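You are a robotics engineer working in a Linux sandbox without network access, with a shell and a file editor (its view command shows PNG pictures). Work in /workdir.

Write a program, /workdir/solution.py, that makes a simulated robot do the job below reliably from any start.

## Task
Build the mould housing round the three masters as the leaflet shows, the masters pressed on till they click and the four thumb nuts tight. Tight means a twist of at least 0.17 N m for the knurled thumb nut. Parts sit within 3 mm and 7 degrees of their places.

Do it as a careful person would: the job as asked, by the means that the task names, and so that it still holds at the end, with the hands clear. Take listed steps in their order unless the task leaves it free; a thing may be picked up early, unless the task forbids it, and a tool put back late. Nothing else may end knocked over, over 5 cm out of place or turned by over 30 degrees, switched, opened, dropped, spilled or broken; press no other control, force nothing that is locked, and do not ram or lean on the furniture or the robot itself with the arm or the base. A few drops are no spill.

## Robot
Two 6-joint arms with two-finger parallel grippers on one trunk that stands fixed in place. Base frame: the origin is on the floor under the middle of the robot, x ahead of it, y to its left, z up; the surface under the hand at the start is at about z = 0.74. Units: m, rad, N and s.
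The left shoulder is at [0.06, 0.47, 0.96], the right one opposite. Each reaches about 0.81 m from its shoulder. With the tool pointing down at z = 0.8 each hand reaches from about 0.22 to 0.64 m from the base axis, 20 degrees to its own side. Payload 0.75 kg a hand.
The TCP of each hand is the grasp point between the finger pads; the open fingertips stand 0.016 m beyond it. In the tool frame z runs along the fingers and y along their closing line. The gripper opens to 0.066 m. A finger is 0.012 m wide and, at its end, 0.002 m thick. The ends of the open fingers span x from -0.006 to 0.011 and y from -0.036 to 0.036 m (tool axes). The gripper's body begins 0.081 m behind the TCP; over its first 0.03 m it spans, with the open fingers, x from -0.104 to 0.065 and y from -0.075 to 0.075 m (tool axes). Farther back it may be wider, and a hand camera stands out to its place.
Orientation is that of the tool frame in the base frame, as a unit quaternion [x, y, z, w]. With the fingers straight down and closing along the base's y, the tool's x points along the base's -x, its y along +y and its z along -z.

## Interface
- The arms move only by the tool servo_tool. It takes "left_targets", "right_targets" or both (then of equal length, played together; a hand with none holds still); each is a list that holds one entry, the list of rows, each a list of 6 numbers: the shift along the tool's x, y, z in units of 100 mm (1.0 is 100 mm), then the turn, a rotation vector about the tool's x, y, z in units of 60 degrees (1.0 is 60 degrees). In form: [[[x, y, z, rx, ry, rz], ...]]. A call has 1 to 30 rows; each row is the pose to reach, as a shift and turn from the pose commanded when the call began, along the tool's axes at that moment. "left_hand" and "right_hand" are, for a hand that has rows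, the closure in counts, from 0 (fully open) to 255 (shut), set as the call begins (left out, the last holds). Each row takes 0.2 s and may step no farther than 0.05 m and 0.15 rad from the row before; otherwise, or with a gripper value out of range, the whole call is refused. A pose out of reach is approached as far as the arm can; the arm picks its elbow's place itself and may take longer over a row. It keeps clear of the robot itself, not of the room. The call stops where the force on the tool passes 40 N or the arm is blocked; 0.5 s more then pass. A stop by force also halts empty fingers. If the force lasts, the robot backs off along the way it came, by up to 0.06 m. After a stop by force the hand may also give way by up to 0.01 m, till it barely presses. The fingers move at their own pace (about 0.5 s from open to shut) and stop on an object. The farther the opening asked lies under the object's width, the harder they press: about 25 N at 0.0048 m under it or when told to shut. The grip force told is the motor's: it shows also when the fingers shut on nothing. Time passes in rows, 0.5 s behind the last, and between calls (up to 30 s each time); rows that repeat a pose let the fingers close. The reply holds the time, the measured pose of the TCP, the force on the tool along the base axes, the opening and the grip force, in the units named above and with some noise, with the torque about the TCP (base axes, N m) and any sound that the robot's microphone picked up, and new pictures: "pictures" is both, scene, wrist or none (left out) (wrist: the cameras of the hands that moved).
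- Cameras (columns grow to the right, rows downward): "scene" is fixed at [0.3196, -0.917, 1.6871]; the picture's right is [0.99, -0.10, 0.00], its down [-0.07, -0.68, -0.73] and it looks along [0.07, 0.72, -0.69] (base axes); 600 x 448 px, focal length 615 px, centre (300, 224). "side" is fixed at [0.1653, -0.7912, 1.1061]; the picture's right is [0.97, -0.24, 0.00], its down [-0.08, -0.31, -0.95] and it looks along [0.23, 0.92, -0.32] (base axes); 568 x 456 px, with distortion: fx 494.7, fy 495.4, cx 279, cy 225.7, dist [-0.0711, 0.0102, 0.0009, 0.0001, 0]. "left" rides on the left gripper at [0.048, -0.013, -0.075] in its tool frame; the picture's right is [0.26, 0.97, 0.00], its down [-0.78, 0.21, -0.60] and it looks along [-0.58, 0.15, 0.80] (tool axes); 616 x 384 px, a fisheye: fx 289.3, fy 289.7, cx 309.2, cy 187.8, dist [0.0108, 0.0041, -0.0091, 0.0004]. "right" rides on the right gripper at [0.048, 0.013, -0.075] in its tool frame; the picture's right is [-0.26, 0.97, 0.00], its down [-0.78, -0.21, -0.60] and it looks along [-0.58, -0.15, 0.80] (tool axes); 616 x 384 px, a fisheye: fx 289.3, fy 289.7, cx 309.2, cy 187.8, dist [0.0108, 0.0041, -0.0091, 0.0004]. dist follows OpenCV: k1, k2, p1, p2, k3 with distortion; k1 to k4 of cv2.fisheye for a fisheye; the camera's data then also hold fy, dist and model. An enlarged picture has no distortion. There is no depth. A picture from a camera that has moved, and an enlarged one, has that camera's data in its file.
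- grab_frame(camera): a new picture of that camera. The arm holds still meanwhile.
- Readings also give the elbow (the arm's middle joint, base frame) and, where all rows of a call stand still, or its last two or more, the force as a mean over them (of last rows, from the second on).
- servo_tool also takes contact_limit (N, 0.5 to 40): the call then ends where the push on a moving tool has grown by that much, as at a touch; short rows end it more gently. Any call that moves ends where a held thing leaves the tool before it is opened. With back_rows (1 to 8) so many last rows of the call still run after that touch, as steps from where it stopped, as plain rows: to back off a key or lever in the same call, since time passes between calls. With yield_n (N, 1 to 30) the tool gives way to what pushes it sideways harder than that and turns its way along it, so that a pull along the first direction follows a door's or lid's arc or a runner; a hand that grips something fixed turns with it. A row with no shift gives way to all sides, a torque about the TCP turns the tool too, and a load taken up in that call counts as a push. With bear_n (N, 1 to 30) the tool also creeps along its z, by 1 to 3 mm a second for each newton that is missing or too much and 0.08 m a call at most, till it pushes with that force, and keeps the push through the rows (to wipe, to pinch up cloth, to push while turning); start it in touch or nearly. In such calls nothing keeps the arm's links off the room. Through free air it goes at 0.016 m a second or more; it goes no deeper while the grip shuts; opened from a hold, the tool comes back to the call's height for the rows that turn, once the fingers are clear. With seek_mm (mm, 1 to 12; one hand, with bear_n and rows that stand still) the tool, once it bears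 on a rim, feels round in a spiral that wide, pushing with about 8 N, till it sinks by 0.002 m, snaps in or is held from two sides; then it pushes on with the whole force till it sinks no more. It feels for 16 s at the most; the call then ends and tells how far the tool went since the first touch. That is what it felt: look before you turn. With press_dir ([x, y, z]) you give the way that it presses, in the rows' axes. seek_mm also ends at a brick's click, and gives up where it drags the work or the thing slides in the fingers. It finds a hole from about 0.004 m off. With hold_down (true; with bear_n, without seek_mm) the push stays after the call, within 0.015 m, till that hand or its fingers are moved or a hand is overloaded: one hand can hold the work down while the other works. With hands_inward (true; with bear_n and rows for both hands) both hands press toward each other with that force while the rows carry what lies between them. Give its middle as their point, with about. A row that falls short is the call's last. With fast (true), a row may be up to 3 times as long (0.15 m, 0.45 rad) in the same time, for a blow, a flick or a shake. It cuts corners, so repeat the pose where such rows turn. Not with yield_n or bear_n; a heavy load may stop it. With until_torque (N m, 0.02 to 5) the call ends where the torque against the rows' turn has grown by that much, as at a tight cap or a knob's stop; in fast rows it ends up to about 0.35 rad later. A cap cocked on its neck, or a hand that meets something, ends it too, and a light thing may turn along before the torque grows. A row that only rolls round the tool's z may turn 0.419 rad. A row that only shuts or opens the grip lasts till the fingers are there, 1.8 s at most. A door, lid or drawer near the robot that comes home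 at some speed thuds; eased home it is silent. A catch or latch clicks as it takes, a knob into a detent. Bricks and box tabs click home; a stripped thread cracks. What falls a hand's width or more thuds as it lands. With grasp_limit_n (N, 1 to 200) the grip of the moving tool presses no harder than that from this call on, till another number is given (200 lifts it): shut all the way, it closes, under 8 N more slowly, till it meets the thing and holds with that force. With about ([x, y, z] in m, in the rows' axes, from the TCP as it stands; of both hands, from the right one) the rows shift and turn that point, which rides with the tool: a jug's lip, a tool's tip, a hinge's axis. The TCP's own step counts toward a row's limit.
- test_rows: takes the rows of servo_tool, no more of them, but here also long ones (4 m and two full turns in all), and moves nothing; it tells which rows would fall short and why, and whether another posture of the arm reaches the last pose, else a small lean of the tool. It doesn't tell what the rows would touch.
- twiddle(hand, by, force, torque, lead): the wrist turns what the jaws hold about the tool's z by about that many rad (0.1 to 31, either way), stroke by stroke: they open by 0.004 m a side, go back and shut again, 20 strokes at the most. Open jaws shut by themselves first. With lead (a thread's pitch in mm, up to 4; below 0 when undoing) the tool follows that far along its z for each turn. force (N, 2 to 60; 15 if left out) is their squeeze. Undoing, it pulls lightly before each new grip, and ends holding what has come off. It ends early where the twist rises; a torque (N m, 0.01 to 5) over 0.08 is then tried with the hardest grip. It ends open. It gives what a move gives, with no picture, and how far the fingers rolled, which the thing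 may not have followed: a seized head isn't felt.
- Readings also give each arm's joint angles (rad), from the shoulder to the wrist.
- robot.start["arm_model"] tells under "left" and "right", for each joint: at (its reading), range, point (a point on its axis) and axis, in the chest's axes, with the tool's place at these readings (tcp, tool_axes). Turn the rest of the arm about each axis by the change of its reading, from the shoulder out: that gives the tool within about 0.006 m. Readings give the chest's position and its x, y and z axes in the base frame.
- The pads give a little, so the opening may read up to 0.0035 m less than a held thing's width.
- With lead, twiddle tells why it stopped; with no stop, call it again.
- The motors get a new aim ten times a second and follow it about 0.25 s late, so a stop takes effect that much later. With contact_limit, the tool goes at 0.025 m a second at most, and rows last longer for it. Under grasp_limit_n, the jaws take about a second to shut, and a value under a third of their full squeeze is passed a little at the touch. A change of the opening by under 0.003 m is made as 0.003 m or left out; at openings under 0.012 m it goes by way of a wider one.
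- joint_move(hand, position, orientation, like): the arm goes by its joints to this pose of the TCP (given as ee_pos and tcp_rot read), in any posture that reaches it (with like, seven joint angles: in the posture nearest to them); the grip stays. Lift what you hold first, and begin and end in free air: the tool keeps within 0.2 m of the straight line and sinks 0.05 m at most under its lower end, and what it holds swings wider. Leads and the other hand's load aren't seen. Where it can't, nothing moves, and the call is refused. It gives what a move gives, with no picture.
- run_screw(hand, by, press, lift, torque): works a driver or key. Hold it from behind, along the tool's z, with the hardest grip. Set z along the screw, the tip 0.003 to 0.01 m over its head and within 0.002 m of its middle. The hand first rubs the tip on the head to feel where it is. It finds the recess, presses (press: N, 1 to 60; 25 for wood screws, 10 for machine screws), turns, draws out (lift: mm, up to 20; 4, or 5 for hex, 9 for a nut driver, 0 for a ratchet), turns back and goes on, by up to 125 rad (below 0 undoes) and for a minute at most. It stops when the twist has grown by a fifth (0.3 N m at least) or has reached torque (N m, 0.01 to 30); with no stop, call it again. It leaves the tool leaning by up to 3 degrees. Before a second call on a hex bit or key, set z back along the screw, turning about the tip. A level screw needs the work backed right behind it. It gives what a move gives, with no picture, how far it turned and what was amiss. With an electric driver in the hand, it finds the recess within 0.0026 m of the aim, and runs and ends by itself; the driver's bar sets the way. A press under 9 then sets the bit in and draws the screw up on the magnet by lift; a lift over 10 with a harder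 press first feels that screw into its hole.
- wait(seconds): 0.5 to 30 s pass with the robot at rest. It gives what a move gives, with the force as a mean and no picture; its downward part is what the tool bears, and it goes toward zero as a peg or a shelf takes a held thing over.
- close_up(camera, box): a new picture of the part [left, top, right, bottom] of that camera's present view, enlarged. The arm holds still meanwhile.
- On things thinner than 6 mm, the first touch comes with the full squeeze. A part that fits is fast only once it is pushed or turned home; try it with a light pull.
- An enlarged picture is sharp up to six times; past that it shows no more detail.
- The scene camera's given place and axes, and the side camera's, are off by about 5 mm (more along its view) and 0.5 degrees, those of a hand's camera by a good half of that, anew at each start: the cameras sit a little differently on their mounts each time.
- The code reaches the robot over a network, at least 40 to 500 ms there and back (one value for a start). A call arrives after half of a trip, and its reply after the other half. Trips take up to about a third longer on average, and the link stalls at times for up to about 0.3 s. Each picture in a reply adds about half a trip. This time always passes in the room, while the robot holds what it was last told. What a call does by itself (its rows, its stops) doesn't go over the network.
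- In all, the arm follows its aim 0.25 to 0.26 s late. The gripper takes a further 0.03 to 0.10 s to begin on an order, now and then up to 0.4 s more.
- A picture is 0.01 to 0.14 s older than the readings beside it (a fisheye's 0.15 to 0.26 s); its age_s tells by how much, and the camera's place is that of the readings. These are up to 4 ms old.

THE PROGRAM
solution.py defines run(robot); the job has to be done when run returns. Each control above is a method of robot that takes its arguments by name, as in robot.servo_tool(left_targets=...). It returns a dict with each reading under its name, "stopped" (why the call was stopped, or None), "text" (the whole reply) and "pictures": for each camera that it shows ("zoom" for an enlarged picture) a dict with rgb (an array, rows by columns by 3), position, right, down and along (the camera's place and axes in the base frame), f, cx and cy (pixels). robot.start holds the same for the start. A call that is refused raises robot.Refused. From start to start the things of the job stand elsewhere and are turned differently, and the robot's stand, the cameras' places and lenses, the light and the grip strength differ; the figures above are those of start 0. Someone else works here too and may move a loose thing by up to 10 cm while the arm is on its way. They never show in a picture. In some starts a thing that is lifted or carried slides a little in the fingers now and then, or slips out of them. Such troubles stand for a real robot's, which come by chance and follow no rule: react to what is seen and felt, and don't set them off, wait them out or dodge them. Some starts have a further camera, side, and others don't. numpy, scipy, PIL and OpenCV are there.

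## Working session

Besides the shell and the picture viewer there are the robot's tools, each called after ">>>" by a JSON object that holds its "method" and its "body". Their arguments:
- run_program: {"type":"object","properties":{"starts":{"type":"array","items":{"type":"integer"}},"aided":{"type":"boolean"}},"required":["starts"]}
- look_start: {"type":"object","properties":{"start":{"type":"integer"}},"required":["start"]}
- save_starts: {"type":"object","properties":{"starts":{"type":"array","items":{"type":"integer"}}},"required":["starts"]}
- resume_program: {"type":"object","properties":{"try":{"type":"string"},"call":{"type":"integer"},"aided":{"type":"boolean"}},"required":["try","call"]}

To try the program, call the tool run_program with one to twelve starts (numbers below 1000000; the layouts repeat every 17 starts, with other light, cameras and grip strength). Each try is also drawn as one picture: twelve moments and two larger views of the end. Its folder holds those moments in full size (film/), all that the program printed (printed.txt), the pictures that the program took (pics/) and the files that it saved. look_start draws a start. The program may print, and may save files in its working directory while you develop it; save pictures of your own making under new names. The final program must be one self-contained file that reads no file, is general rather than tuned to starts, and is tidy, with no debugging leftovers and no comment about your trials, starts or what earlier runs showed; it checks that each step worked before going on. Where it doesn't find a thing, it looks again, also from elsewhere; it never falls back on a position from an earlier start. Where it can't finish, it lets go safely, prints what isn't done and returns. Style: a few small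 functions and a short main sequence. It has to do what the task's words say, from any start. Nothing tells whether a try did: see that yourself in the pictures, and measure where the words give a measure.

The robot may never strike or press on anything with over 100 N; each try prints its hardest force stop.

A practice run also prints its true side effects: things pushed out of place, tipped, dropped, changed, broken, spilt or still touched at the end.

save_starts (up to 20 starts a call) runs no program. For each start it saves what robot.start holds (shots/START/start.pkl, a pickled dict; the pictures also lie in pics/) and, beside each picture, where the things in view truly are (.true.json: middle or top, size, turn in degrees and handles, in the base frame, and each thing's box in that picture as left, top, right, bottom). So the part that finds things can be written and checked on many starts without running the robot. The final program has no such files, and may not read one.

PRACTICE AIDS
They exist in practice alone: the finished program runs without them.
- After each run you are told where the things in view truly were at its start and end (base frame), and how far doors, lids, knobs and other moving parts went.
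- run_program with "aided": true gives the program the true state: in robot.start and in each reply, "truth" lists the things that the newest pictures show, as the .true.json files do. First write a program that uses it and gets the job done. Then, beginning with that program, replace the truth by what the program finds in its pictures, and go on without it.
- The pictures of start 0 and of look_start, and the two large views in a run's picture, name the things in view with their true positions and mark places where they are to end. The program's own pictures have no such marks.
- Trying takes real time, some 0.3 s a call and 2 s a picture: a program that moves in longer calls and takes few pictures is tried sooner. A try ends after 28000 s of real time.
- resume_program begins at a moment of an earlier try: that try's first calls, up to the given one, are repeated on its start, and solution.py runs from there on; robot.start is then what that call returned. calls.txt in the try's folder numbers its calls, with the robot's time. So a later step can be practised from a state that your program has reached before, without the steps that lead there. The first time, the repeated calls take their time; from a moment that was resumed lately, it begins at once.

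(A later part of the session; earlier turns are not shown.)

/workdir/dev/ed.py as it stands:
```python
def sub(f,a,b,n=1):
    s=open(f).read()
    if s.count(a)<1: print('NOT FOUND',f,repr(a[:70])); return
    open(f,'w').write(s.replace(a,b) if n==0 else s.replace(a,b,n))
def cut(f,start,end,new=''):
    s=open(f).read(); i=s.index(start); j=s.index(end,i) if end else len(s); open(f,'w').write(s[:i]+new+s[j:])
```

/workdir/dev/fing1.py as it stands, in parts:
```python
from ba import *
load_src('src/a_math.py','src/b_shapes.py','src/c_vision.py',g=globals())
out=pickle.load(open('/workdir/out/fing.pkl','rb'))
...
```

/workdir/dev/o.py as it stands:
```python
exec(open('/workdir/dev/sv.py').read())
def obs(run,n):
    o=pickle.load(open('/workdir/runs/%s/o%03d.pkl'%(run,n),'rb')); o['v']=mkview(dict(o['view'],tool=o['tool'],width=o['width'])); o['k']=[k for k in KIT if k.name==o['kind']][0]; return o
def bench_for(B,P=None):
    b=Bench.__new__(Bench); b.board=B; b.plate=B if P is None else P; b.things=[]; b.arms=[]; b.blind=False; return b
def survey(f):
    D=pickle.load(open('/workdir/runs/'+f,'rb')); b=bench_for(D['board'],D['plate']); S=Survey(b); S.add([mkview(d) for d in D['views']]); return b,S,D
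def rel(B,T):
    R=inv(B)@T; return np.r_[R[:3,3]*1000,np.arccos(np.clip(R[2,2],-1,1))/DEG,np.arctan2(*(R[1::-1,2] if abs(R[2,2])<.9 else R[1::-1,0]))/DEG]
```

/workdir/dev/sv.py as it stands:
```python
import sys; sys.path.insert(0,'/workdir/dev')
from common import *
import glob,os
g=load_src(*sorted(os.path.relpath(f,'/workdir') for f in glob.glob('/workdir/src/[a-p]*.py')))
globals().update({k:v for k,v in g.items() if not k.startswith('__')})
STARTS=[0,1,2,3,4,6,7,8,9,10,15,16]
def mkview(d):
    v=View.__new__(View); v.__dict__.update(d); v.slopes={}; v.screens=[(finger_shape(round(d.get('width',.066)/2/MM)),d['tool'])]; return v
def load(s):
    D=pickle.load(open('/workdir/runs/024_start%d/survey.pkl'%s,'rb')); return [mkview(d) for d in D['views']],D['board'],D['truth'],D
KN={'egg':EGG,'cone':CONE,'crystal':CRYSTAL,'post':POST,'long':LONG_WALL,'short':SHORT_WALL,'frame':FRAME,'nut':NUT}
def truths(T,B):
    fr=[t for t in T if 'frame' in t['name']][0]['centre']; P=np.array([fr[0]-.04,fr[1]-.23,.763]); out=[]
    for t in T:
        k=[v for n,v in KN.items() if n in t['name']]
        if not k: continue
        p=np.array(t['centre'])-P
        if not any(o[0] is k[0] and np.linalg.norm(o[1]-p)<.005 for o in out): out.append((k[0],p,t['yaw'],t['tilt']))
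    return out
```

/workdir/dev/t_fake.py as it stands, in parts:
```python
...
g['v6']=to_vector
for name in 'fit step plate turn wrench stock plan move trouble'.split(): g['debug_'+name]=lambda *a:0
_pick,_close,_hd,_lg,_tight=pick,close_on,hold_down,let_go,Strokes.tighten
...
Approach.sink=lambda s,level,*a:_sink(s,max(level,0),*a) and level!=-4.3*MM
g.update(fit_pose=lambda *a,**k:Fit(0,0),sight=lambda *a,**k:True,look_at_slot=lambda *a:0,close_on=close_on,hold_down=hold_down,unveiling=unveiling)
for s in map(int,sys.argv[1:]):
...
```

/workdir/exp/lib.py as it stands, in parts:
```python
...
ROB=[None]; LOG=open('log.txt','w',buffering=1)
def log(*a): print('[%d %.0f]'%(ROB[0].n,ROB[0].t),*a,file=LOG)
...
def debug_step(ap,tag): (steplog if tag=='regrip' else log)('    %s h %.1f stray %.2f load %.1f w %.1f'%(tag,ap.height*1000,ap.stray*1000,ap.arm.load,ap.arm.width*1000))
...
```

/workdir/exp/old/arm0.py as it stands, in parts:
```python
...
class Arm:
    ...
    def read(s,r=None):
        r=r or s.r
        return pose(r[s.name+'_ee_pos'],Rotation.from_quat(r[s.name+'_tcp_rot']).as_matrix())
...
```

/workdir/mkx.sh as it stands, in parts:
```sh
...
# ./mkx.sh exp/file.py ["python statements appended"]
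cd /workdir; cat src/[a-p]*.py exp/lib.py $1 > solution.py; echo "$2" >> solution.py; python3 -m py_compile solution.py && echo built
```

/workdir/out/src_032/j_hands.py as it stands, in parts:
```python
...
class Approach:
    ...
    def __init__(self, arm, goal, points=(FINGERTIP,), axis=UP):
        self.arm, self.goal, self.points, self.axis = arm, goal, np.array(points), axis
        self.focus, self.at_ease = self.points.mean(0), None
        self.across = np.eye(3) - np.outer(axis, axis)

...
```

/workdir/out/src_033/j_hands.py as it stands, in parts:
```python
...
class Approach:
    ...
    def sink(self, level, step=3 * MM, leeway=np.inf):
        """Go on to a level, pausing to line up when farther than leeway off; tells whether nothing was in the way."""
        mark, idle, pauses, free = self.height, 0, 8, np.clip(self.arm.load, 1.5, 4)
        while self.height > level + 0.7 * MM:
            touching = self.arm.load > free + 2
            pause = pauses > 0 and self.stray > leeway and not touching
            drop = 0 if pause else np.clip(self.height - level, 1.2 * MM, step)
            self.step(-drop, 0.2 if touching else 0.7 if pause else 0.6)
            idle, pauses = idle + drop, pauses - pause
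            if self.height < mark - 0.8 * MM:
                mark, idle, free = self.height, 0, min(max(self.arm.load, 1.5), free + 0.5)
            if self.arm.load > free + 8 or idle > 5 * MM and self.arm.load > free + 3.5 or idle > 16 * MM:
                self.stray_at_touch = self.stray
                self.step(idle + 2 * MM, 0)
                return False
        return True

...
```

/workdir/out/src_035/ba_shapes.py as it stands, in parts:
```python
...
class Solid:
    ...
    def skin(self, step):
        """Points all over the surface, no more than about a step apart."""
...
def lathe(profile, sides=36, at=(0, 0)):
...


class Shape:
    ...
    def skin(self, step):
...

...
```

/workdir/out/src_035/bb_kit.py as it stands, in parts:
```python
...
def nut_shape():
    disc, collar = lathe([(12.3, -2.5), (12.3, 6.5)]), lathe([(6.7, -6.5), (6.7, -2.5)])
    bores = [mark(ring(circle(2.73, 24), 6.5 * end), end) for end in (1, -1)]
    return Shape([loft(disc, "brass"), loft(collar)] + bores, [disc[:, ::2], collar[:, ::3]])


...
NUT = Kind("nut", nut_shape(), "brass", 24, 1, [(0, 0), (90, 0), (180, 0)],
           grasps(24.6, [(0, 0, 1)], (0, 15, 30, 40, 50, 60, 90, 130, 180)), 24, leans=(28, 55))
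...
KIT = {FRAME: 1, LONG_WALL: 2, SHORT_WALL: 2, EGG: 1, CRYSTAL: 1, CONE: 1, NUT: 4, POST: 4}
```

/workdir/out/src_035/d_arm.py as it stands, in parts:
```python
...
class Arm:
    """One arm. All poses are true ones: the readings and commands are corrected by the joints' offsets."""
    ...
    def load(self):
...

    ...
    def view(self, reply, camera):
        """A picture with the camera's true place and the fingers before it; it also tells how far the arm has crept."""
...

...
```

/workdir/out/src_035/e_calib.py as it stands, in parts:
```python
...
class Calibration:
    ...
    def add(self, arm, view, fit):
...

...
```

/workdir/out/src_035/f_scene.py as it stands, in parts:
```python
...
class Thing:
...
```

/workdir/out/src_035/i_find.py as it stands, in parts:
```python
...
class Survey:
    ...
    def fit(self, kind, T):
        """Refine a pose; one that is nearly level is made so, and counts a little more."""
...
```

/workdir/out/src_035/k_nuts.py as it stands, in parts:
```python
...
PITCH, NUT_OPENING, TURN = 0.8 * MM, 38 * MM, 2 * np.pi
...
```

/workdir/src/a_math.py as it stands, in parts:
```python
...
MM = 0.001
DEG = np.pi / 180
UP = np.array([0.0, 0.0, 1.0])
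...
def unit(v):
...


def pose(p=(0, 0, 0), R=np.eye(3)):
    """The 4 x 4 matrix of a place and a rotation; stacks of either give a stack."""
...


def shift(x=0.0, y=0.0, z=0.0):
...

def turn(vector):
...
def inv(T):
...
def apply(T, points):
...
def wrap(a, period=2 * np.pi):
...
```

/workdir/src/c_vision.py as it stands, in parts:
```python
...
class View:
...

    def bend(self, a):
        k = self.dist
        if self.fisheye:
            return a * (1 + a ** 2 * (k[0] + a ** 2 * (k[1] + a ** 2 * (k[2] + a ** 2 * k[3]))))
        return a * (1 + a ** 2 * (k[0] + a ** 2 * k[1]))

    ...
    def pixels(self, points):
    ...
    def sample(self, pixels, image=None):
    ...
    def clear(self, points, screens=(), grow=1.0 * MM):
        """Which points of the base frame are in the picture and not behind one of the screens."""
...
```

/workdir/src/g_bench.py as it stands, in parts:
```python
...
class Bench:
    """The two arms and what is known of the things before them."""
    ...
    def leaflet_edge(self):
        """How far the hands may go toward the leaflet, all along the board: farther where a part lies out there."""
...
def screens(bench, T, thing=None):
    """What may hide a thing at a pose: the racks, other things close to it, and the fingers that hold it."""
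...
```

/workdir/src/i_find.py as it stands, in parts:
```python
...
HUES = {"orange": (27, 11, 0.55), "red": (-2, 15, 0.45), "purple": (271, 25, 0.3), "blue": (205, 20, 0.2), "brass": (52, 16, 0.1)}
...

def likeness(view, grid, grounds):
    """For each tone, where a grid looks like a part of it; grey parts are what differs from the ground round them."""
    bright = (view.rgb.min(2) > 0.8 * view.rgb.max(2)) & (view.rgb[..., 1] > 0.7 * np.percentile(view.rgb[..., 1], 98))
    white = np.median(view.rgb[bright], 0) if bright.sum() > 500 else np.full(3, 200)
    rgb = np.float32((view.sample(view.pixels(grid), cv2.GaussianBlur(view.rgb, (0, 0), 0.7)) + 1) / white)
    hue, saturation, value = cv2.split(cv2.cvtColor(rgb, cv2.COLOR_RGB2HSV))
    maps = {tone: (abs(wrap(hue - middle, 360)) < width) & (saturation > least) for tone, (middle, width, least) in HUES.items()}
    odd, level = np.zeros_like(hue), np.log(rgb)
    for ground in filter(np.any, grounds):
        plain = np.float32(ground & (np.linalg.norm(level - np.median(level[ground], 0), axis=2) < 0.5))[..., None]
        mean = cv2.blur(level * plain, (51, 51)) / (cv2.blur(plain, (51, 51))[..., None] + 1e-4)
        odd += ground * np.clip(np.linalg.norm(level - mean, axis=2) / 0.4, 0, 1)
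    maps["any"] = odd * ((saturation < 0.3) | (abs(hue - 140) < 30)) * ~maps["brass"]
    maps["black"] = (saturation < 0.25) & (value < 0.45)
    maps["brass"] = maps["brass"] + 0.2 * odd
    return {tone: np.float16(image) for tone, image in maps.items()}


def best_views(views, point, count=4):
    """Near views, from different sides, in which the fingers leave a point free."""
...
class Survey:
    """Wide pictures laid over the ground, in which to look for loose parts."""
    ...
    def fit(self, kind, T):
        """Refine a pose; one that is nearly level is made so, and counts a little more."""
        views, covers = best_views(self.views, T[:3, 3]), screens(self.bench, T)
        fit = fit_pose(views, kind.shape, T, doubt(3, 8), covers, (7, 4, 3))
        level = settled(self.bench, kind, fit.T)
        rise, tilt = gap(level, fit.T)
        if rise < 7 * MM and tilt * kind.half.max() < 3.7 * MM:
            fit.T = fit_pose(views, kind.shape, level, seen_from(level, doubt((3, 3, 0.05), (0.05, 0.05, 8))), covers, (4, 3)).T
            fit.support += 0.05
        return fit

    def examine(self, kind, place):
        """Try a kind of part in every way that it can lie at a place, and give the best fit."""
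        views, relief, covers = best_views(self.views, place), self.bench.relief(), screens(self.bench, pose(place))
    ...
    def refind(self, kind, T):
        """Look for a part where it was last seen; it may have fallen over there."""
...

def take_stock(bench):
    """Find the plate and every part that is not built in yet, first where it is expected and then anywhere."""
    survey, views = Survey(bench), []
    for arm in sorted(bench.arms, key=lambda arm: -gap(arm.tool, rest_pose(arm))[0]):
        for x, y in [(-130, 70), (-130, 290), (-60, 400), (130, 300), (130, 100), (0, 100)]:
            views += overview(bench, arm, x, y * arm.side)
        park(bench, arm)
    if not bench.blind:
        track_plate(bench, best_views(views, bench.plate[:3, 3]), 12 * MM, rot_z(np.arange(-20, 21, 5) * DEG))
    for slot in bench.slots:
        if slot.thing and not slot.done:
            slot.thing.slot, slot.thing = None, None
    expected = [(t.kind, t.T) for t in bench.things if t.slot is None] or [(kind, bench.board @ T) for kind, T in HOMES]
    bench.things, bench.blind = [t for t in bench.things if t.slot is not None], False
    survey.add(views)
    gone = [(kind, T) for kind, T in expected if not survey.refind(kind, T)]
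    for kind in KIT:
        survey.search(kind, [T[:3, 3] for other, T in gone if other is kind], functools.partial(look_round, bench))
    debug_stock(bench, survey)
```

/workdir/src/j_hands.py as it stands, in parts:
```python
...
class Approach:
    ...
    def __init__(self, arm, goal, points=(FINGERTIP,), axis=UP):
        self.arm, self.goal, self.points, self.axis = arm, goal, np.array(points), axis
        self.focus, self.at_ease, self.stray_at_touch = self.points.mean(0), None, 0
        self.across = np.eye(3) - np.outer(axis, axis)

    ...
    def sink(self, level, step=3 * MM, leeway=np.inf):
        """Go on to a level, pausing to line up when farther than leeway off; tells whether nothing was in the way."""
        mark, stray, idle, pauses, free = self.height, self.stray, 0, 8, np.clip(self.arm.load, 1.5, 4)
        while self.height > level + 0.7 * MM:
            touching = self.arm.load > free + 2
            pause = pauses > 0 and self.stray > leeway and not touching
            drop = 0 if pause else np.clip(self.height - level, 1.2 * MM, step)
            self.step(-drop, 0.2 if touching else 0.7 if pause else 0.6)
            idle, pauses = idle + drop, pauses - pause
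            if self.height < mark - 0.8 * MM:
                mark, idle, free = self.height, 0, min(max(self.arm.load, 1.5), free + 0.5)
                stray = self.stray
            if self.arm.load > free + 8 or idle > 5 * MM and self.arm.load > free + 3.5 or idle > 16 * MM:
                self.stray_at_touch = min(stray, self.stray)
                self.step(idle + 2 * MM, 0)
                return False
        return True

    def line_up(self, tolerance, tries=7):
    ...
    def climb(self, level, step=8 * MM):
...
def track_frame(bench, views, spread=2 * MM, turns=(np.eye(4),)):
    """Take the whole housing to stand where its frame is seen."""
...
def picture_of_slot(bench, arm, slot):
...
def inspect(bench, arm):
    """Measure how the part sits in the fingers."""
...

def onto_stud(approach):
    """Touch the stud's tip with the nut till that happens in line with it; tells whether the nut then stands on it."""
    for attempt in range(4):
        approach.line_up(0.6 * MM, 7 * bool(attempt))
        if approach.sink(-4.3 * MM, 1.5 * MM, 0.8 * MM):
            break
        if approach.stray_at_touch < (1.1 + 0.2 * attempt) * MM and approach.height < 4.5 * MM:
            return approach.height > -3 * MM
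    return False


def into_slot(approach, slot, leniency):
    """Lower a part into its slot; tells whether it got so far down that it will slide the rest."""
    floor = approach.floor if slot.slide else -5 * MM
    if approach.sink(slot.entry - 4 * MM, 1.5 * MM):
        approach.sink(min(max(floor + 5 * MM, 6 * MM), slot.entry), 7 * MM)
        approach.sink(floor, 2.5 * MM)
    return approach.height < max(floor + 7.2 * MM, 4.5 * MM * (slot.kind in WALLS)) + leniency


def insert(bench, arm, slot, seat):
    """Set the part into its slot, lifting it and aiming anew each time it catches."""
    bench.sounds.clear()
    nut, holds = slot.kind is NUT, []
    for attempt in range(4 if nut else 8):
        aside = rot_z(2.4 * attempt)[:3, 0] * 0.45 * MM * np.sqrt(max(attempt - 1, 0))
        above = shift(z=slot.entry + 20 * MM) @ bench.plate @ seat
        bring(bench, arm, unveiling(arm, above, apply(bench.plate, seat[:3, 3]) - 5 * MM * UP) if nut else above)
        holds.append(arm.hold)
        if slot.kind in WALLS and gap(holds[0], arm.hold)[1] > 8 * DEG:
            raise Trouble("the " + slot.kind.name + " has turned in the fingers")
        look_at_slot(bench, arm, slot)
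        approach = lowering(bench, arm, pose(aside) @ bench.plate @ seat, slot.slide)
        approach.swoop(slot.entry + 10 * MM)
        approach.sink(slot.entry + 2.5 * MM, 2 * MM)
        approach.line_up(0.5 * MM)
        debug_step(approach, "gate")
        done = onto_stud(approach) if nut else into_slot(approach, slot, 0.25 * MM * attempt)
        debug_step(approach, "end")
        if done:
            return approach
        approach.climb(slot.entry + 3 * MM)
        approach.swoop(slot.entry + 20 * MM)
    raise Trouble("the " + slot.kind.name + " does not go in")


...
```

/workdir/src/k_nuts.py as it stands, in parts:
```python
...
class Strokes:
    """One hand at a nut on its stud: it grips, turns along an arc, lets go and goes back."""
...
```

View /workdir/out/t.jpg

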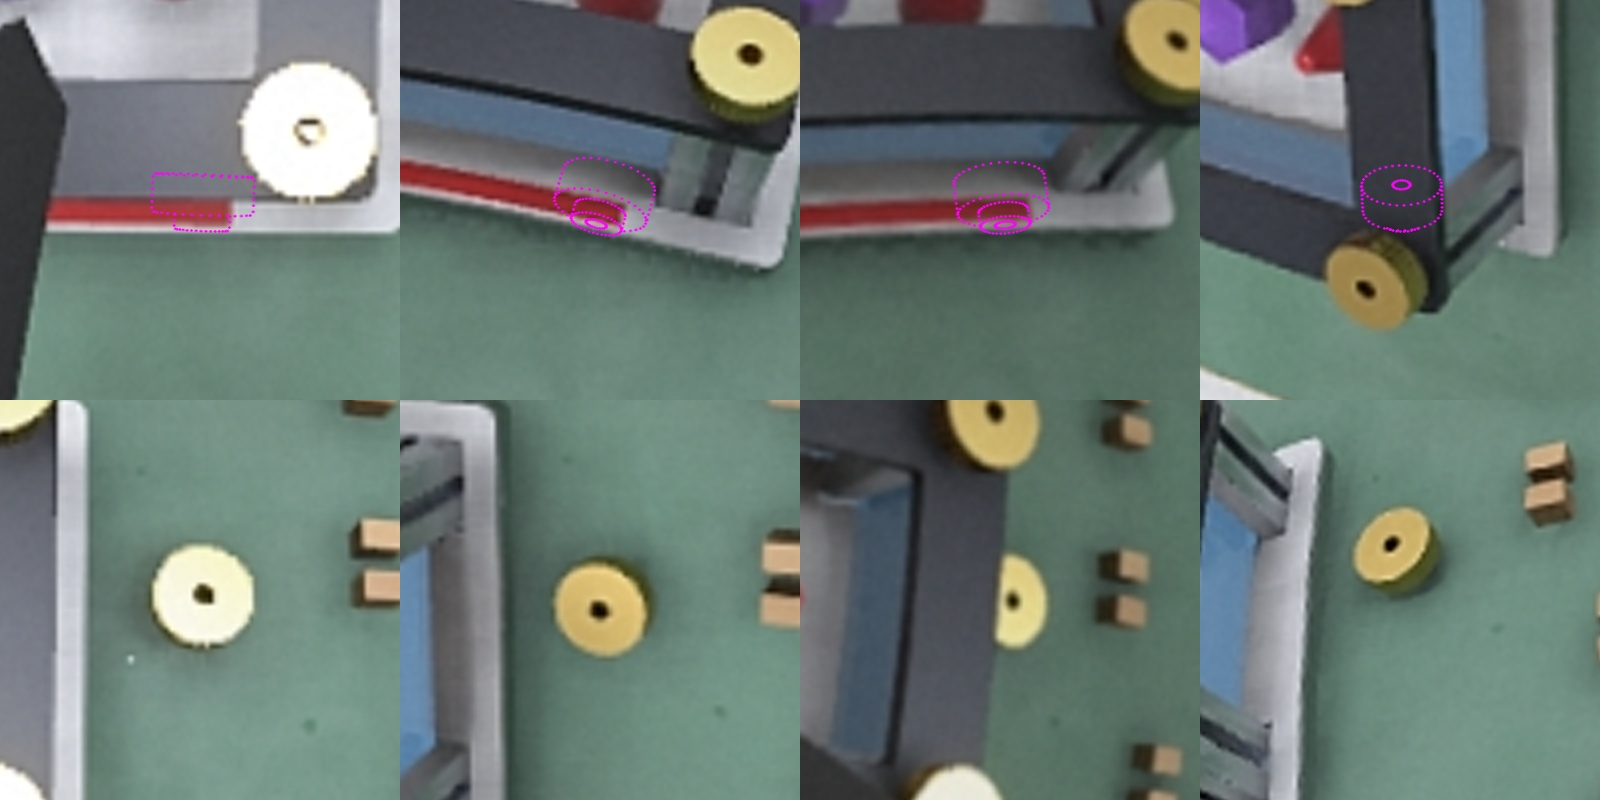

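```bash
cd /workdir; cat dev/t_find.py | head -40; ls runs/03[0-5]_*/survey*.pkl | wc -l; cat > /tmp/s91.py <<'E'
exec(open('/workdir/dev/o.py').read())
np.set_printoptions(precision=0,suppress=True)
K={k.name:k for k in KIT}
old=g['tone_level']
def new(colours,tone):
    if tone!='brass': return old(colours,tone)
    r, g, b = np.moveaxis(colours, -1, 0); return 130*(np.minimum(r,g)-b)/(40+(r+g+b)/3)
for f in ['1257','1343','1419','1475','1605','1780','1840']:
  for name,t in (('old',old),('new',new)):
    g['tone_level']=t
    D=pickle.load(open('/workdir/runs/035_start90/survey%s.pkl'%f,'rb')); b=bench_for(D['board'],D['plate']); b.leaflet_edge=lambda:Bench.leaflet_edge(b)
    b.things=[Thing(K[n],T) for n,T,s in D['things'] if s]; S=Survey(b); S.add([mkview(d) for d in D['views']]); out=[]
    for T in [T for n,T,s in D['things'] if not s]+[b.board@shift(.013,-.128,-.0055)]:
        f1,f2=S.fit(NUT,T),S.examine(NUT,T[:3,3]); out.append('%s %.2f/%d ex %s %.2f/%d'%(rel(b.board,f1.T),f1.support,f1.count,rel(b.board,f2.T),f2.support,f2.count))
    print(f,name,'\n         '.join(out))
E
python3 /tmp/s91.py; grep -A1 STOCK runs/035_start90/log.txt | cut -c1-200 | sed -n 7,9p
```

```text
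exec(open('/workdir/dev/sv.py').read())
import time,types,functools
def bench_for(B):
    b=Bench.__new__(Bench); b.board=b.plate=B; b.things=[]; b.arms=[]; b.blind=False; return b
_acc=Survey.accept; REJ=[]
def acc(self,kind,fit,*a):
    r=_acc(self,kind,fit,*a); (REJ if not r else ACC).append(round(float(fit.support),2))
    if not r and VERB: print('   rej',kind.name,(inv(self.bench.board)@fit.T)[:3,3]*1000,fit.support)
    return r
VERB=os.environ.get('V')
Survey.accept=acc
for s in map(int,sys.argv[1:]):
    V,B,T,D=load(s); t0=time.time(); b=bench_for(B); S=Survey(b); S.add(V); TR=truths(T,B); REJ=[]; ACC=[]
    for kind,T0 in HOMES: S.accept(kind,S.fit(kind,B@T0),FAIR_MATCH)
    for kind in KIT: S.search(kind,[],lambda p:(print('   again',kind.name,apply(inv(B),p)*1000),[])[1])
    print('== start',s,'time %.1f'%(time.time()-t0),'min acc',min(ACC),'rej',REJ)
    for kind,p,yaw,tl in TR:
        c=min([t for t in b.things if t.kind is kind],key=lambda t:np.linalg.norm((inv(B)@t.T)[:3,3]-p)); q=inv(B)@c.T
        tilt=np.degrees(np.arccos(np.clip(abs(q[2,2]) if kind.flips==2 else q[2,2],-1,1))); d=(q[:3,3]-p)*1000
        if np.linalg.norm(d)>3 or abs(tilt-tl)>3 or tl not in (0,90,105,108): print('  %-10s at %s tilt %d: err %s tilt %.0f'%(kind.name,np.round(p*1000),tl,d.round(1),tilt))
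181
1257 old [-60. -49.   0.  90.  -1.] 0.47/332 ex [ -71.  -47.    6.  180. -180.] 0.25/426
         [-179. -364.  -11.   90.   87.] 0.54/385 ex [-179. -364.  -11.   90.   87.] 0.54/382
         [  12. -129.   -6.    0.    0.] 0.56/356 ex [  12. -129.   -6.    0.    0.] 0.56/355
1257 new [-64. -46.  12.  90.   6.] 0.42/364 ex [ -71.  -47.    6.  180. -179.] 0.24/401
         [-179. -364.  -11.   90.   87.] 0.52/385 ex [-179. -364.  -11.   90.   86.] 0.52/382
         [  12. -129.   -6.    0.    1.] 0.59/356 ex [  12. -129.   -6.    0.    1.] 0.59/356
1343 old [-59. -47.   0.  90.  16.] 0.50/315 ex [-60. -73.  59.  99. 108.] 0.32/434
         [ -56.  -78.   63.   90. -180.] 0.54/440 ex [ -56.  -78.   63.   90. -180.] 0.54/432
         [  12. -129.   -6.    0.    1.] 0.58/357 ex [  12. -129.   -6.    0.    0.] 0.59/358
1343 new [-60. -46.   0.  90.  23.] 0.45/351 ex [-60. -78.  60.  55. -16.] 0.33/332
         [ -56.  -78.   63.   90. -180.] 0.54/436 ex [ -56.  -78.   63.   90. -180.] 0.55/434
         [  12. -128.   -6.    0.    1.] 0.61/357 ex [  12. -129.   -6.    0.    3.] 0.61/356
1419 old [-59. -47.   0.  90.   8.] 0.51/312 ex [-49. -74.  61.  13. 121.] 0.51/365
         [-49. -74.  61.  10.   1.] 0.50/349 ex [-48. -74.  61.  13. 134.] 0.50/362
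         [  12. -129.   -6.    0.   -0.] 0.55/355 ex [  12. -129.   -6.    0.   -0.] 0.55/355
1419 new [-61. -47.   0.  90.  24.] 0.45/337 ex [-49. -74.  61.  12. 119.] 0.51/356
         [-49. -74.  61.  10.   1.] 0.51/349 ex [-49. -74.  62.  12. 135.] 0.51/354
         [  12. -129.   -6.    0.    1.] 0.58/355 ex [  12. -129.   -6.    0.    1.] 0.58/355
1475 old [-60. -43.   0.  90.   0.] 0.52/315 ex [-64. -47.  12.  90.  11.] 0.48/320
         [-93. -61.  -6.   0.  -3.] 0.61/343 ex [-93. -61.  -6.   0.  -3.] 0.61/343
         [  12. -128.   -6.    0.    0.] 0.57/355 ex [  12. -128.   -6.    0.    1.] 0.57/355
1475 new [-59. -48.   0.  90.   6.] 0.53/315 ex [-65. -48.  12.  90.   3.] 0.40/348
         [-93. -61.  -6.   0.  -2.] 0.65/344 ex [-93. -61.  -6.   0.  -2.] 0.65/342
         [  12. -128.   -6.    0.    1.] 0.60/356 ex [  12. -128.   -6.    0.    1.] 0.60/357
1605 old [-60. -43.   0.  90.  -2.] 0.53/319 ex [-56. -74.  56.  71.   5.] 0.34/417
         [ -49.  -77.   62.   11. -167.] 0.52/341 ex [ -49.  -77.   62.   13. -151.] 0.52/342
         [  13. -129.   -6.    0.   -0.] 0.54/355 ex [  13. -129.   -6.    0.    0.] 0.54/355
1605 new [-59. -48.   0.  90.   5.] 0.54/306 ex [-53. -74.  58.  46. -50.] 0.32/362
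         [ -49.  -77.   62.   11. -167.] 0.53/341 ex [ -49.  -77.   62.   12. -120.] 0.53/342
         [  13. -129.   -6.    0.    1.] 0.57/357 ex [  13. -129.   -6.    0.    1.] 0.58/356
1780 old [-62. -48.   0.  90.  -4.] 0.51/322 ex [-56. -74.  73.  89.  28.] 0.23/421
         [  13. -128.   -6.    0.   -0.] 0.56/355 ex [  13. -128.   -6.    0.    0.] 0.56/355
1780 new [-62. -48.   0.  90.  -9.] 0.49/318 ex [-54. -69.  70.   9. -14.] 0.26/334
         [  13. -128.   -6.    0.   -0.] 0.59/357 ex [  13. -128.   -6.    0.    0.] 0.59/357
1840 old [-62. -41.   0.  90.  -2.] 0.53/321 ex [ -65.  -48.    6.  180. -179.] 0.32/370
         [  13. -129.   -6.    0.    1.] 0.54/357 ex [  13. -129.   -6.    0.    1.] 0.54/357
1840 new [-62. -42.   0.  90.  -2.] 0.57/261 ex [ -65.  -48.    6.  180. -179.] 0.32/368
         [  13. -128.   -6.    0.    1.] 0.57/357 ex [  13. -128.   -6.    0.    1.] 0.57/356
[1257 1636] STOCK 12 views; missing [] cpu 113
[1257 1636]    nut [-64, -47, 12, 90, 13]; nut [-179, -364, -11, 90, 87]
--
```

```bash
cd /workdir; python3 - <<'E'
import sys; sys.path.insert(0,'dev')
from ed import *
cut('src/i_find.py','def likeness(view','    odd, level','''def hues(view, points):
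    """The white-balanced colours of points, the same as hue, saturation and value, and where they have each tone."""
    rgb = np.float32((view.sample(view.pixels(points), view.smooth) + 1) / view.white)
    hue, saturation, value = cv2.split(cv2.cvtColor(rgb, cv2.COLOR_RGB2HSV))
    maps = {tone: (abs(wrap(hue - middle, 360)) < width) & (saturation > least) for tone, (middle, width, least) in HUES.items()}
    return rgb, (hue, saturation, value), maps


def tinted(views, kind, T, covers):
    """How much of a part at a pose shows its colour."""
    points = apply(T, kind.shape.skin(4 * MM))
    shares = [hues(view, points[:, None])[2][kind.tone][view.clear(points, covers), 0] for view in views]
    return np.concatenate(shares + [[0]]).mean()


def likeness(view, grid, grounds):
    """For each tone, where a grid looks like a part of it; grey parts are what differs from the ground round them."""
    rgb, (hue, saturation, value), maps = hues(view, grid)
''')
sub('src/c_vision.py','''    def bend(self, a):''','''    @functools.cached_property
    def smooth(self):
        return cv2.GaussianBlur(self.rgb, (0, 0), 0.7)

    @functools.cached_property
    def white(self):
        bright = (self.rgb.min(2) > 0.8 * self.rgb.max(2)) & (self.rgb[..., 1] > 0.7 * np.percentile(self.rgb[..., 1], 98))
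        return np.median(self.rgb[bright], 0) if bright.sum() > 500 else np.full(3, 200)

    def bend(self, a):''')
E
sed -n 1,42p src/i_find.py; cat dev/ed.py; cat > /tmp/s92.py <<'E'
exec(open('/workdir/dev/o.py').read())
import collections
np.set_printoptions(precision=0,suppress=True)
K={k.name:k for k in KIT}; R=collections.defaultdict(list)
for f in sorted(glob.glob('/workdir/runs/03[0-5]_*/survey*.pkl')):
    D=pickle.load(open(f,'rb')); b=bench_for(D['board'],D.get('plate')); V=[mkview(d) for d in D['views']]
    b.things=[Thing(K[n],T) for n,T,s in D['things']]
    for t,(n,T,s) in zip(b.things,D['things']):
        if not s and t.kind.tone in HUES:
            R[n].append((round(tinted(best_views(V,T[:3,3]),t.kind,T,screens(b,T,t)),2),f[14:].replace('/survey',':')[:-4],str(rel(b.board,T))))
for n,r in R.items():
    r.sort(); print(n,len(r),np.percentile([x[0] for x in r],[5,25,50])*100)
    for x in r[:22 if n=='nut' else 6]: print('    ',*x)
E
time python3 /tmp/s92.py
```

```text
# ---------------------------------------------------------------- finding the parts

HUES = {"orange": (27, 11, 0.55), "red": (-2, 15, 0.45), "purple": (271, 25, 0.3), "blue": (205, 20, 0.2), "brass": (52, 16, 0.1)}
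GRAIN = 2 * MM


def hues(view, points):
    """The white-balanced colours of points, the same as hue, saturation and value, and where they have each tone."""
    rgb = np.float32((view.sample(view.pixels(points), view.smooth) + 1) / view.white)
    hue, saturation, value = cv2.split(cv2.cvtColor(rgb, cv2.COLOR_RGB2HSV))
    maps = {tone: (abs(wrap(hue - middle, 360)) < width) & (saturation > least) for tone, (middle, width, least) in HUES.items()}
    return rgb, (hue, saturation, value), maps


def tinted(views, kind, T, covers):
    """How much of a part at a pose shows its colour."""
    points = apply(T, kind.shape.skin(4 * MM))
    shares = [hues(view, points[:, None])[2][kind.tone][view.clear(points, covers), 0] for view in views]
    return np.concatenate(shares + [[0]]).mean()


def likeness(view, grid, grounds):
    """For each tone, where a grid looks like a part of it; grey parts are what differs from the ground round them."""
    rgb, (hue, saturation, value), maps = hues(view, grid)
    odd, level = np.zeros_like(hue), np.log(rgb)
    for ground in filter(np.any, grounds):
        plain = np.float32(ground & (np.linalg.norm(level - np.median(level[ground], 0), axis=2) < 0.5))[..., None]
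        mean = cv2.blur(level * plain, (51, 51)) / (cv2.blur(plain, (51, 51))[..., None] + 1e-4)
        odd += ground * np.clip(np.linalg.norm(level - mean, axis=2) / 0.4, 0, 1)
    maps["any"] = odd * ((saturation < 0.3) | (abs(hue - 140) < 30)) * ~maps["brass"]
    maps["black"] = (saturation < 0.25) & (value < 0.45)
    maps["brass"] = maps["brass"] + 0.2 * odd
    return {tone: np.float16(image) for tone, image in maps.items()}


def best_views(views, point, count=4):
    """Near views, from different sides, in which the fingers leave a point free."""
    points, chosen = point + block((-12, 12), (-12, 12), (0,)), []
    sights = np.array([view.T[:3, 3] - point for view in views])
    merit = np.array([view.clear(points).mean() ** 2 for view in views]) / np.linalg.norm(sights, axis=1)
def sub(f,a,b,n=1):
    s=open(f).read()
    if s.count(a)<1: print('NOT FOUND',f,repr(a[:70])); return
    open(f,'w').write(s.replace(a,b) if n==0 else s.replace(a,b,n))
def cut(f,start,end,new=''):
    s=open(f).read(); i=s.index(start); j=s.index(end,i) if end else len(s); open(f,'w').write(s[:i]+new+s[j:])
nut 567 [51. 69. 81.]
     0.0 035_start90:1257 [-64. -47.  12.  90.  13.]
     0.0 035_start90:1343 [-60. -48.   0.  90.  11.]
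     0.0 035_start90:1419 [-59. -48.   0.  90.   9.]
     0.0 035_start90:1475 [-59. -48.   0.  90.   6.]
     0.0 035_start90:1605 [-59. -46.   0.  90.   1.]
     0.0 035_start90:1780 [-62. -48.   0.  90.  -3.]
     0.0 035_start90:1810 [-62. -48.   0.  90.  -6.]
     0.0 035_start90:1840 [-62. -42.   0.  90.  -2.]
     0.0 035_start90:1870 [-62. -41.   0.  90.  -3.]
     0.0 035_start90:1900 [-62. -41.   0.  90.  -4.]
     0.0 035_start90:1930 [-62. -42.   0.  90.  -5.]
     0.33 033_start78:69 [-119. -312.   -6.    0.  167.]
     0.36 032_start46:1170 [-178. -230.   -5.    0.    1.]
     0.37 035_start92:74 [-124. -175.   -5.    0.   -1.]
     0.38 032_start51:70 [  17. -336.   -5.    0.  -45.]
     0.45 035_start96:75 [ -71. -294.   -5.    0.   -0.]
     0.48 030_start34:1301 [ -29. -125.   -5.    0.   -1.]
     0.48 030_start34:70 [ -29. -126.   -5.    0.   -1.]
     0.48 030_start35:68 [-177. -331.   -6.    0.    0.]
     0.48 033_start69:69 [-177. -330.   -5.    0.    1.]
     0.48 035_start95:70 [-119. -312.   -6.    0. -179.]
     0.49 030_start38:1577 [-104. -216.    6.    0.  117.]
short wall 186 [82. 89. 94.]
     0.76 035_start96:75 [ -83. -226.   10.    0.    2.]
     0.79 032_start62:90 [ -84. -226.   10.    0.    2.]
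     0.79 033_start76:69 [ -85. -225.   10.    0.    0.]
     0.8 030_start37:68 [ -31. -225.   10.    0.   -0.]
     0.81 032_start51:70 [ -85. -225.   10.    0.    0.]
     0.81 033_start72:70 [ -33. -224.   10.    0.    0.]
long wall 178 [82. 90. 94.]
     0.71 035_start101:759 [44.  1. 22.  0. -0.]
     0.74 035_start96:75 [  81. -224.   10.    0.   -0.]
     0.76 032_start54:75 [  79. -225.   10.    0.    0.]
     0.77 032_start56:107 [  80. -225.   10.    0.    0.]
     0.78 033_start71:68 [  80. -225.   10.    0.    0.]
     0.79 032_start62:90 [  81. -226.   10.    0.   -0.]
egg 52 [49. 58. 63.]
     0.38 032_start46:100 [-110.  -95.    1.  105. -171.]
     0.43 030_start40:164 [  0.  40.  17.   0. -15.]
     0.47 032_start57:180 [ 1. 41. 17.  0. 74.]
     0.51 032_start54:75 [-135.  -20.    5.    0.    3.]
     0.54 032_start48:373 [-86. 275.   5.   0.  -3.]
     0.54 032_start67:69 [-136.  -20.    5.    0.    1.]
crystal 56 [78. 81. 83.]
     0.76 032_start54:75 [-117.   56.   -1.   90. -105.]
     0.76 033_start71:68 [-116.   55.   -1.   90. -105.]
     0.77 035_start88:68 [-117.   55.   -1.   90. -105.]
     0.78 035_start101:69 [-136.  101.    6.    0.    0.]
     0.79 030_start44:284 [-123. -101.    6.    0.   -3.]
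     0.79 030_start50:94 [-136.   98.    6.    0.   60.]
cone 67 [56. 62. 75.]
     0.41 032_start56:545 [ -1. -37.  18.   0.   1.]
     0.54 030_start37:373 [ -2. -40.  18.   0.  34.]
     0.54 030_start44:69 [-135.   40.    6.    0.    1.]
     0.56 033_start84:458 [ -4. -38.  18.   0. -75.]
     0.57 033_start69:69 [-135.   40.    6.    0.   -2.]
     0.58 030_start35:68 [-135.   40.    6.    0.   -2.]
real	0m33.052s
user	0m29.950s
sys	0m1.121s
```

```bash
cd /workdir; python3 - <<'E'
import sys; sys.path.insert(0,'dev')
from ed import *
f='src/i_find.py'
sub(f,'''        """Refine a pose; one that is nearly level is made so, and counts a little more."""''','''        """Refine a pose; one that is nearly level is made so and counts a little more, one of the wrong colour less."""''')
sub(f,'''            fit.support += 0.05
        return fit
''','''            fit.support += 0.05
        if kind.tone in HUES and tinted(views, kind, fit.T, covers) < 0.12:
            fit.support *= 0.6
        return fit
''')
sub(f,'''def take_stock(bench):
    """Find the plate and every part that is not built in yet, first where it is expected and then anywhere."""''','''def take_stock(bench, afresh=False):
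    """Find the plate and every part that is not built in yet: where it is expected, or else, or afresh, anywhere."""''')
sub(f,'''if not survey.refind(kind, T)]''','''if afresh and kind.topple or not survey.refind(kind, T)]''')
sub('src/m_main.py','''                take_stock(bench)
            return step''','''                take_stock(bench, afresh=attempt % 3 == 0)
            return step''')
sub('src/bb_kit.py','lathe([(12.3, -2.5), (12.3, 6.5)])','lathe([(12.48, -2.5), (12.48, 6.5)])')
f='src/j_hands.py'
cut(f,'def onto_stud(approach):','def into_slot(','''def off_thread(bench, arm, slot, touching):
    """How far the held nut is seen from where the thread takes it; standing on the stud tells how far away it is."""
    inspect(bench, arm)
    track_frame(bench, [picture_of_slot(bench, arm, slot)])
    top, goal = (apply(T, NUT.half * UP) for T in (arm.held.T, bench.plate @ slot.T))
    line = unit(top - (arm.tool @ arm.eye)[:3, 3])
    debug_thread(bench, arm, top - goal, line, touching)
    if touching:
        farther = np.clip(((goal - top)[2] + slot.entry) / min(line[2], -0.3), -1.5 * MM, 1.5 * MM)
        arm.hold = inv(arm.tool) @ pose(farther * line) @ arm.held.T
    return np.linalg.norm(np.cross(top - goal, line))


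def onto_stud(bench, arm, slot, seat):
    """Lower the nut onto its stud and aim anew till it is seen to have dropped onto the thread; tells whether it did."""
    off_thread(bench, arm, slot, False)
    for attempt in range(4):
        approach = lowering(bench, arm, bench.plate @ seat)
        approach.climb(slot.entry + 1.5 * MM, 2.5 * MM)
        approach.line_up(0.5 * MM)
        touching = not approach.sink(-4.3 * MM, 1.5 * MM, 0.8 * MM)
        debug_step(approach, "touch")
        if off_thread(bench, arm, slot, touching) < (0.7 + 0.1 * attempt) * MM:
            return True
    return False


''')
sub(f,'''        approach.line_up(0.5 * MM)
        debug_step(approach, "gate")
        done = onto_stud(approach) if nut else''','''        approach.line_up(0.5 * MM)
        debug_step(approach, "gate")
        done = onto_stud(bench, arm, slot, seat) if nut else''')
sub(f,'''        self.focus, self.at_ease, self.stray_at_touch = self.points.mean(0), None, 0''','''        self.focus, self.at_ease = self.points.mean(0), None''')
sub(f,'''        mark, stray, idle, pauses, free = self.height, self.stray, 0, 8, np.clip(self.arm.load, 1.5, 4)''','''        mark, idle, pauses, free = self.height, 0, 8, np.clip(self.arm.load, 1.5, 4)''')
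sub(f,'''                stray = self.stray
''','')
sub(f,'''                self.stray_at_touch = min(stray, self.stray)
''','')
open('exp/lib.py','a').write('''
_al=Arm.view
def _view(self,reply,camera): ROB[0].truth=reply.get('truth'); return _al(self,reply,camera)
Arm.view=_view
def debug_thread(bench,arm,e,line,touching):
    sd=unit(np.cross(line,UP)); up=np.cross(sd,line); e=e*1000; tr=[t for t in (ROB[0].truth or []) if 'nut' in t['name']]
    t=min(tr,key=lambda t:np.linalg.norm(t['centre']-arm.held.T[:3,3])) if tr else None
    log('    THREAD','touch' if touching else 'air','off %.2f side %.2f up %.2f depth %.1f theta %.0f xyz'%(np.hypot(e@sd,e@up),e@sd,e@up,e@line,np.arccos(-line[2])/DEG),e,'tilt %.1f'%(np.arccos(min(arm.held.T[2,2],1))/DEG),'load %.1f'%arm.load,t and (t['centre'],t['tilt']))
''')
open('exp/q2.py','w').write('''
_low=lowering; _on=onto_stud; AIM=[]
def lowering(bench,arm,T,short=0):
    if AIM: o=AIM.pop(); log('    AIM OFF',o); T=shift(o[0]*MM,o[1]*MM)@T
    return _low(bench,arm,T,short)
def onto_stud(bench,arm,slot,seat):
    if OFFS: AIM[:]=OFFS.pop(0)[::-1]
    r=_on(bench,arm,slot,seat); AIM.clear(); return r
def nut_truth(bench,arm,thing):
    r=bench.robot.grab_frame(camera=arm.name); tr=[t for t in (r.get('truth') or []) if 'nut' in t['name']]
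    if not tr: return None
    t=min(tr,key=lambda t:np.linalg.norm(t['centre']-thing.T[:3,3])); return t['centre'],'tilt',t['tilt'],'yaw',t['yaw']
_turn=Strokes.turn
def turn_logged(self,angle):
    t=_turn(self,angle)
    if self.slot.turned>5.3*TURN and self.slot is self.bench.slots[13]: log('   T %.0f at %.0f twist %.2f w %.1f'%(self.slot.turned/DEG,self.at/DEG,t,self.arm.width*1000),nut_truth(self.bench,self.arm,self.thing))
    return t
Strokes.turn=turn_logged
_tighten=Strokes.tighten
def tighten_more(self):
    _tighten(self)
    if self.slot is self.bench.slots[13]:
        for k in range(4): self.turn(9*DEG)
Strokes.tighten=tighten_more
''')
E
sed -i 's/wrench stock plan move trouble/wrench stock plan move trouble thread/; s/look_at_slot=lambda \*a:0,/look_at_slot=lambda *a:0,off_thread=lambda *a:0,/' dev/t_fake.py; (time python3 dev/t_fake.py 10) 2>&1 | tail -14; ./mkx.sh exp/q2.py "RESUME='035_start95/state12.pkl'; OFFS=[[(2.5,0),(0,1.6)],[(-2.5,0),(0,-1.6)],[(0,2.2),(-1.5,0)],[(0,-2.2),(1.5,0)]]"
```

```text
10 slot 11 calls 491 time 762
   unveil 30   nut right span 32 pace 8 turned 2293 time 418
   unveil 25   nut left span 112 pace 9 turned 2286 time 199
   unveil 0   nut right span 82 pace 8 turned 2288 time 235
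   unveil 5   nut left span 167 pace 23 turned 2282 time 95
10 slot 15 calls 1073 time 1980
peak MB 188.388 now 141.636 :	   93152 kB
RssFile:

real	0m37.133s
user	0m46.270s
sys	0m0.651s
built
```

>>> {"method": "resume_program", "body": {"try": "035_start95", "call": 1034, "aided": true}}

```text
start 95: the program ran to its end; ended at 2880 s after 1244 calls; force stops 1, the hardest at 40 N; side effects: none; picture: runs/037_start95/film.png
truly, at the start (base frame, m): slotted corner post middle [0.429, 0.287, 0.775], turned 68.0 degrees; slotted corner post middle [0.365, 0.237, 0.764], turned 160.0 degrees; slotted corner post middle [0.429, 0.422, 0.775], turned 147.0 degrees; slotted corner post middle [0.463, 0.471, 0.752], turned -153.0 degrees; long acrylic wall middle [0.65, -0.135, 0.773], turned -90.0 degrees; long acrylic wall middle [0.595, -0.135, 0.773], turned -90.0 degrees; short acrylic wall middle [0.54, -0.135, 0.773], turned -90.0 degrees; short acrylic wall middle [0.485, -0.135, 0.773], turned -90.0 degrees; black clamp frame middle [0.61, 0.32, 0.766], turned -90.0 degrees; orange egg master middle [0.441, 0.027, 0.763], turned -76.0 degrees; purple crystal master middle [0.438, 0.085, 0.762], turned -78.0 degrees; red cone master middle [0.435, 0.13, 0.769], turned -90.0 degrees; knurled thumb nut middle [0.393, 0.001, 0.757], turned -31.0 degrees; knurled thumb nut middle [0.45, -0.098, 0.757], turned 81.0 degrees; knurled thumb nut middle [0.509, -0.295, 0.746], turned 7.0 degrees; knurled thumb nut middle [0.451, -0.222, 0.757], turned 158.0 degrees
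truly, at the end (base frame, m): slotted corner post middle [0.521, 0.016, 0.784], turned 178.0 degrees; slotted corner post middle [0.61, 0.011, 0.784], turned 85.0 degrees; slotted corner post middle [0.619, 0.161, 0.784], turned 87.0 degrees; slotted corner post middle [0.529, 0.166, 0.784], turned -93.0 degrees; long acrylic wall middle [0.525, 0.091, 0.785], turned 87.0 degrees; long acrylic wall middle [0.615, 0.087, 0.785], turned 87.0 degrees; short acrylic wall middle [0.566, 0.014, 0.785], turned 176.0 degrees; short acrylic wall middle [0.574, 0.164, 0.785], turned 177.0 degrees; black clamp frame middle [0.568, 0.087, 0.811], turned -93.0 degrees; orange egg master middle [0.572, 0.128, 0.78], turned -106.0 degrees; purple crystal master middle [0.569, 0.088, 0.781], turned 86.0 degrees; red cone master middle [0.567, 0.048, 0.781], turned -62.0 degrees; knurled thumb nut middle [0.61, 0.011, 0.82], turned -87.0 degrees; knurled thumb nut middle [0.619, 0.161, 0.82], turned 129.0 degrees; knurled thumb nut middle [0.529, 0.166, 0.82], turned 172.0 degrees; knurled thumb nut middle [0.52, 0.016, 0.82], turned 175.0 degrees
Mishap: the left arm was stopped
Mishap: the nut is not seen in its place
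DONE
calls 2278 time 2880 cpu 74
```

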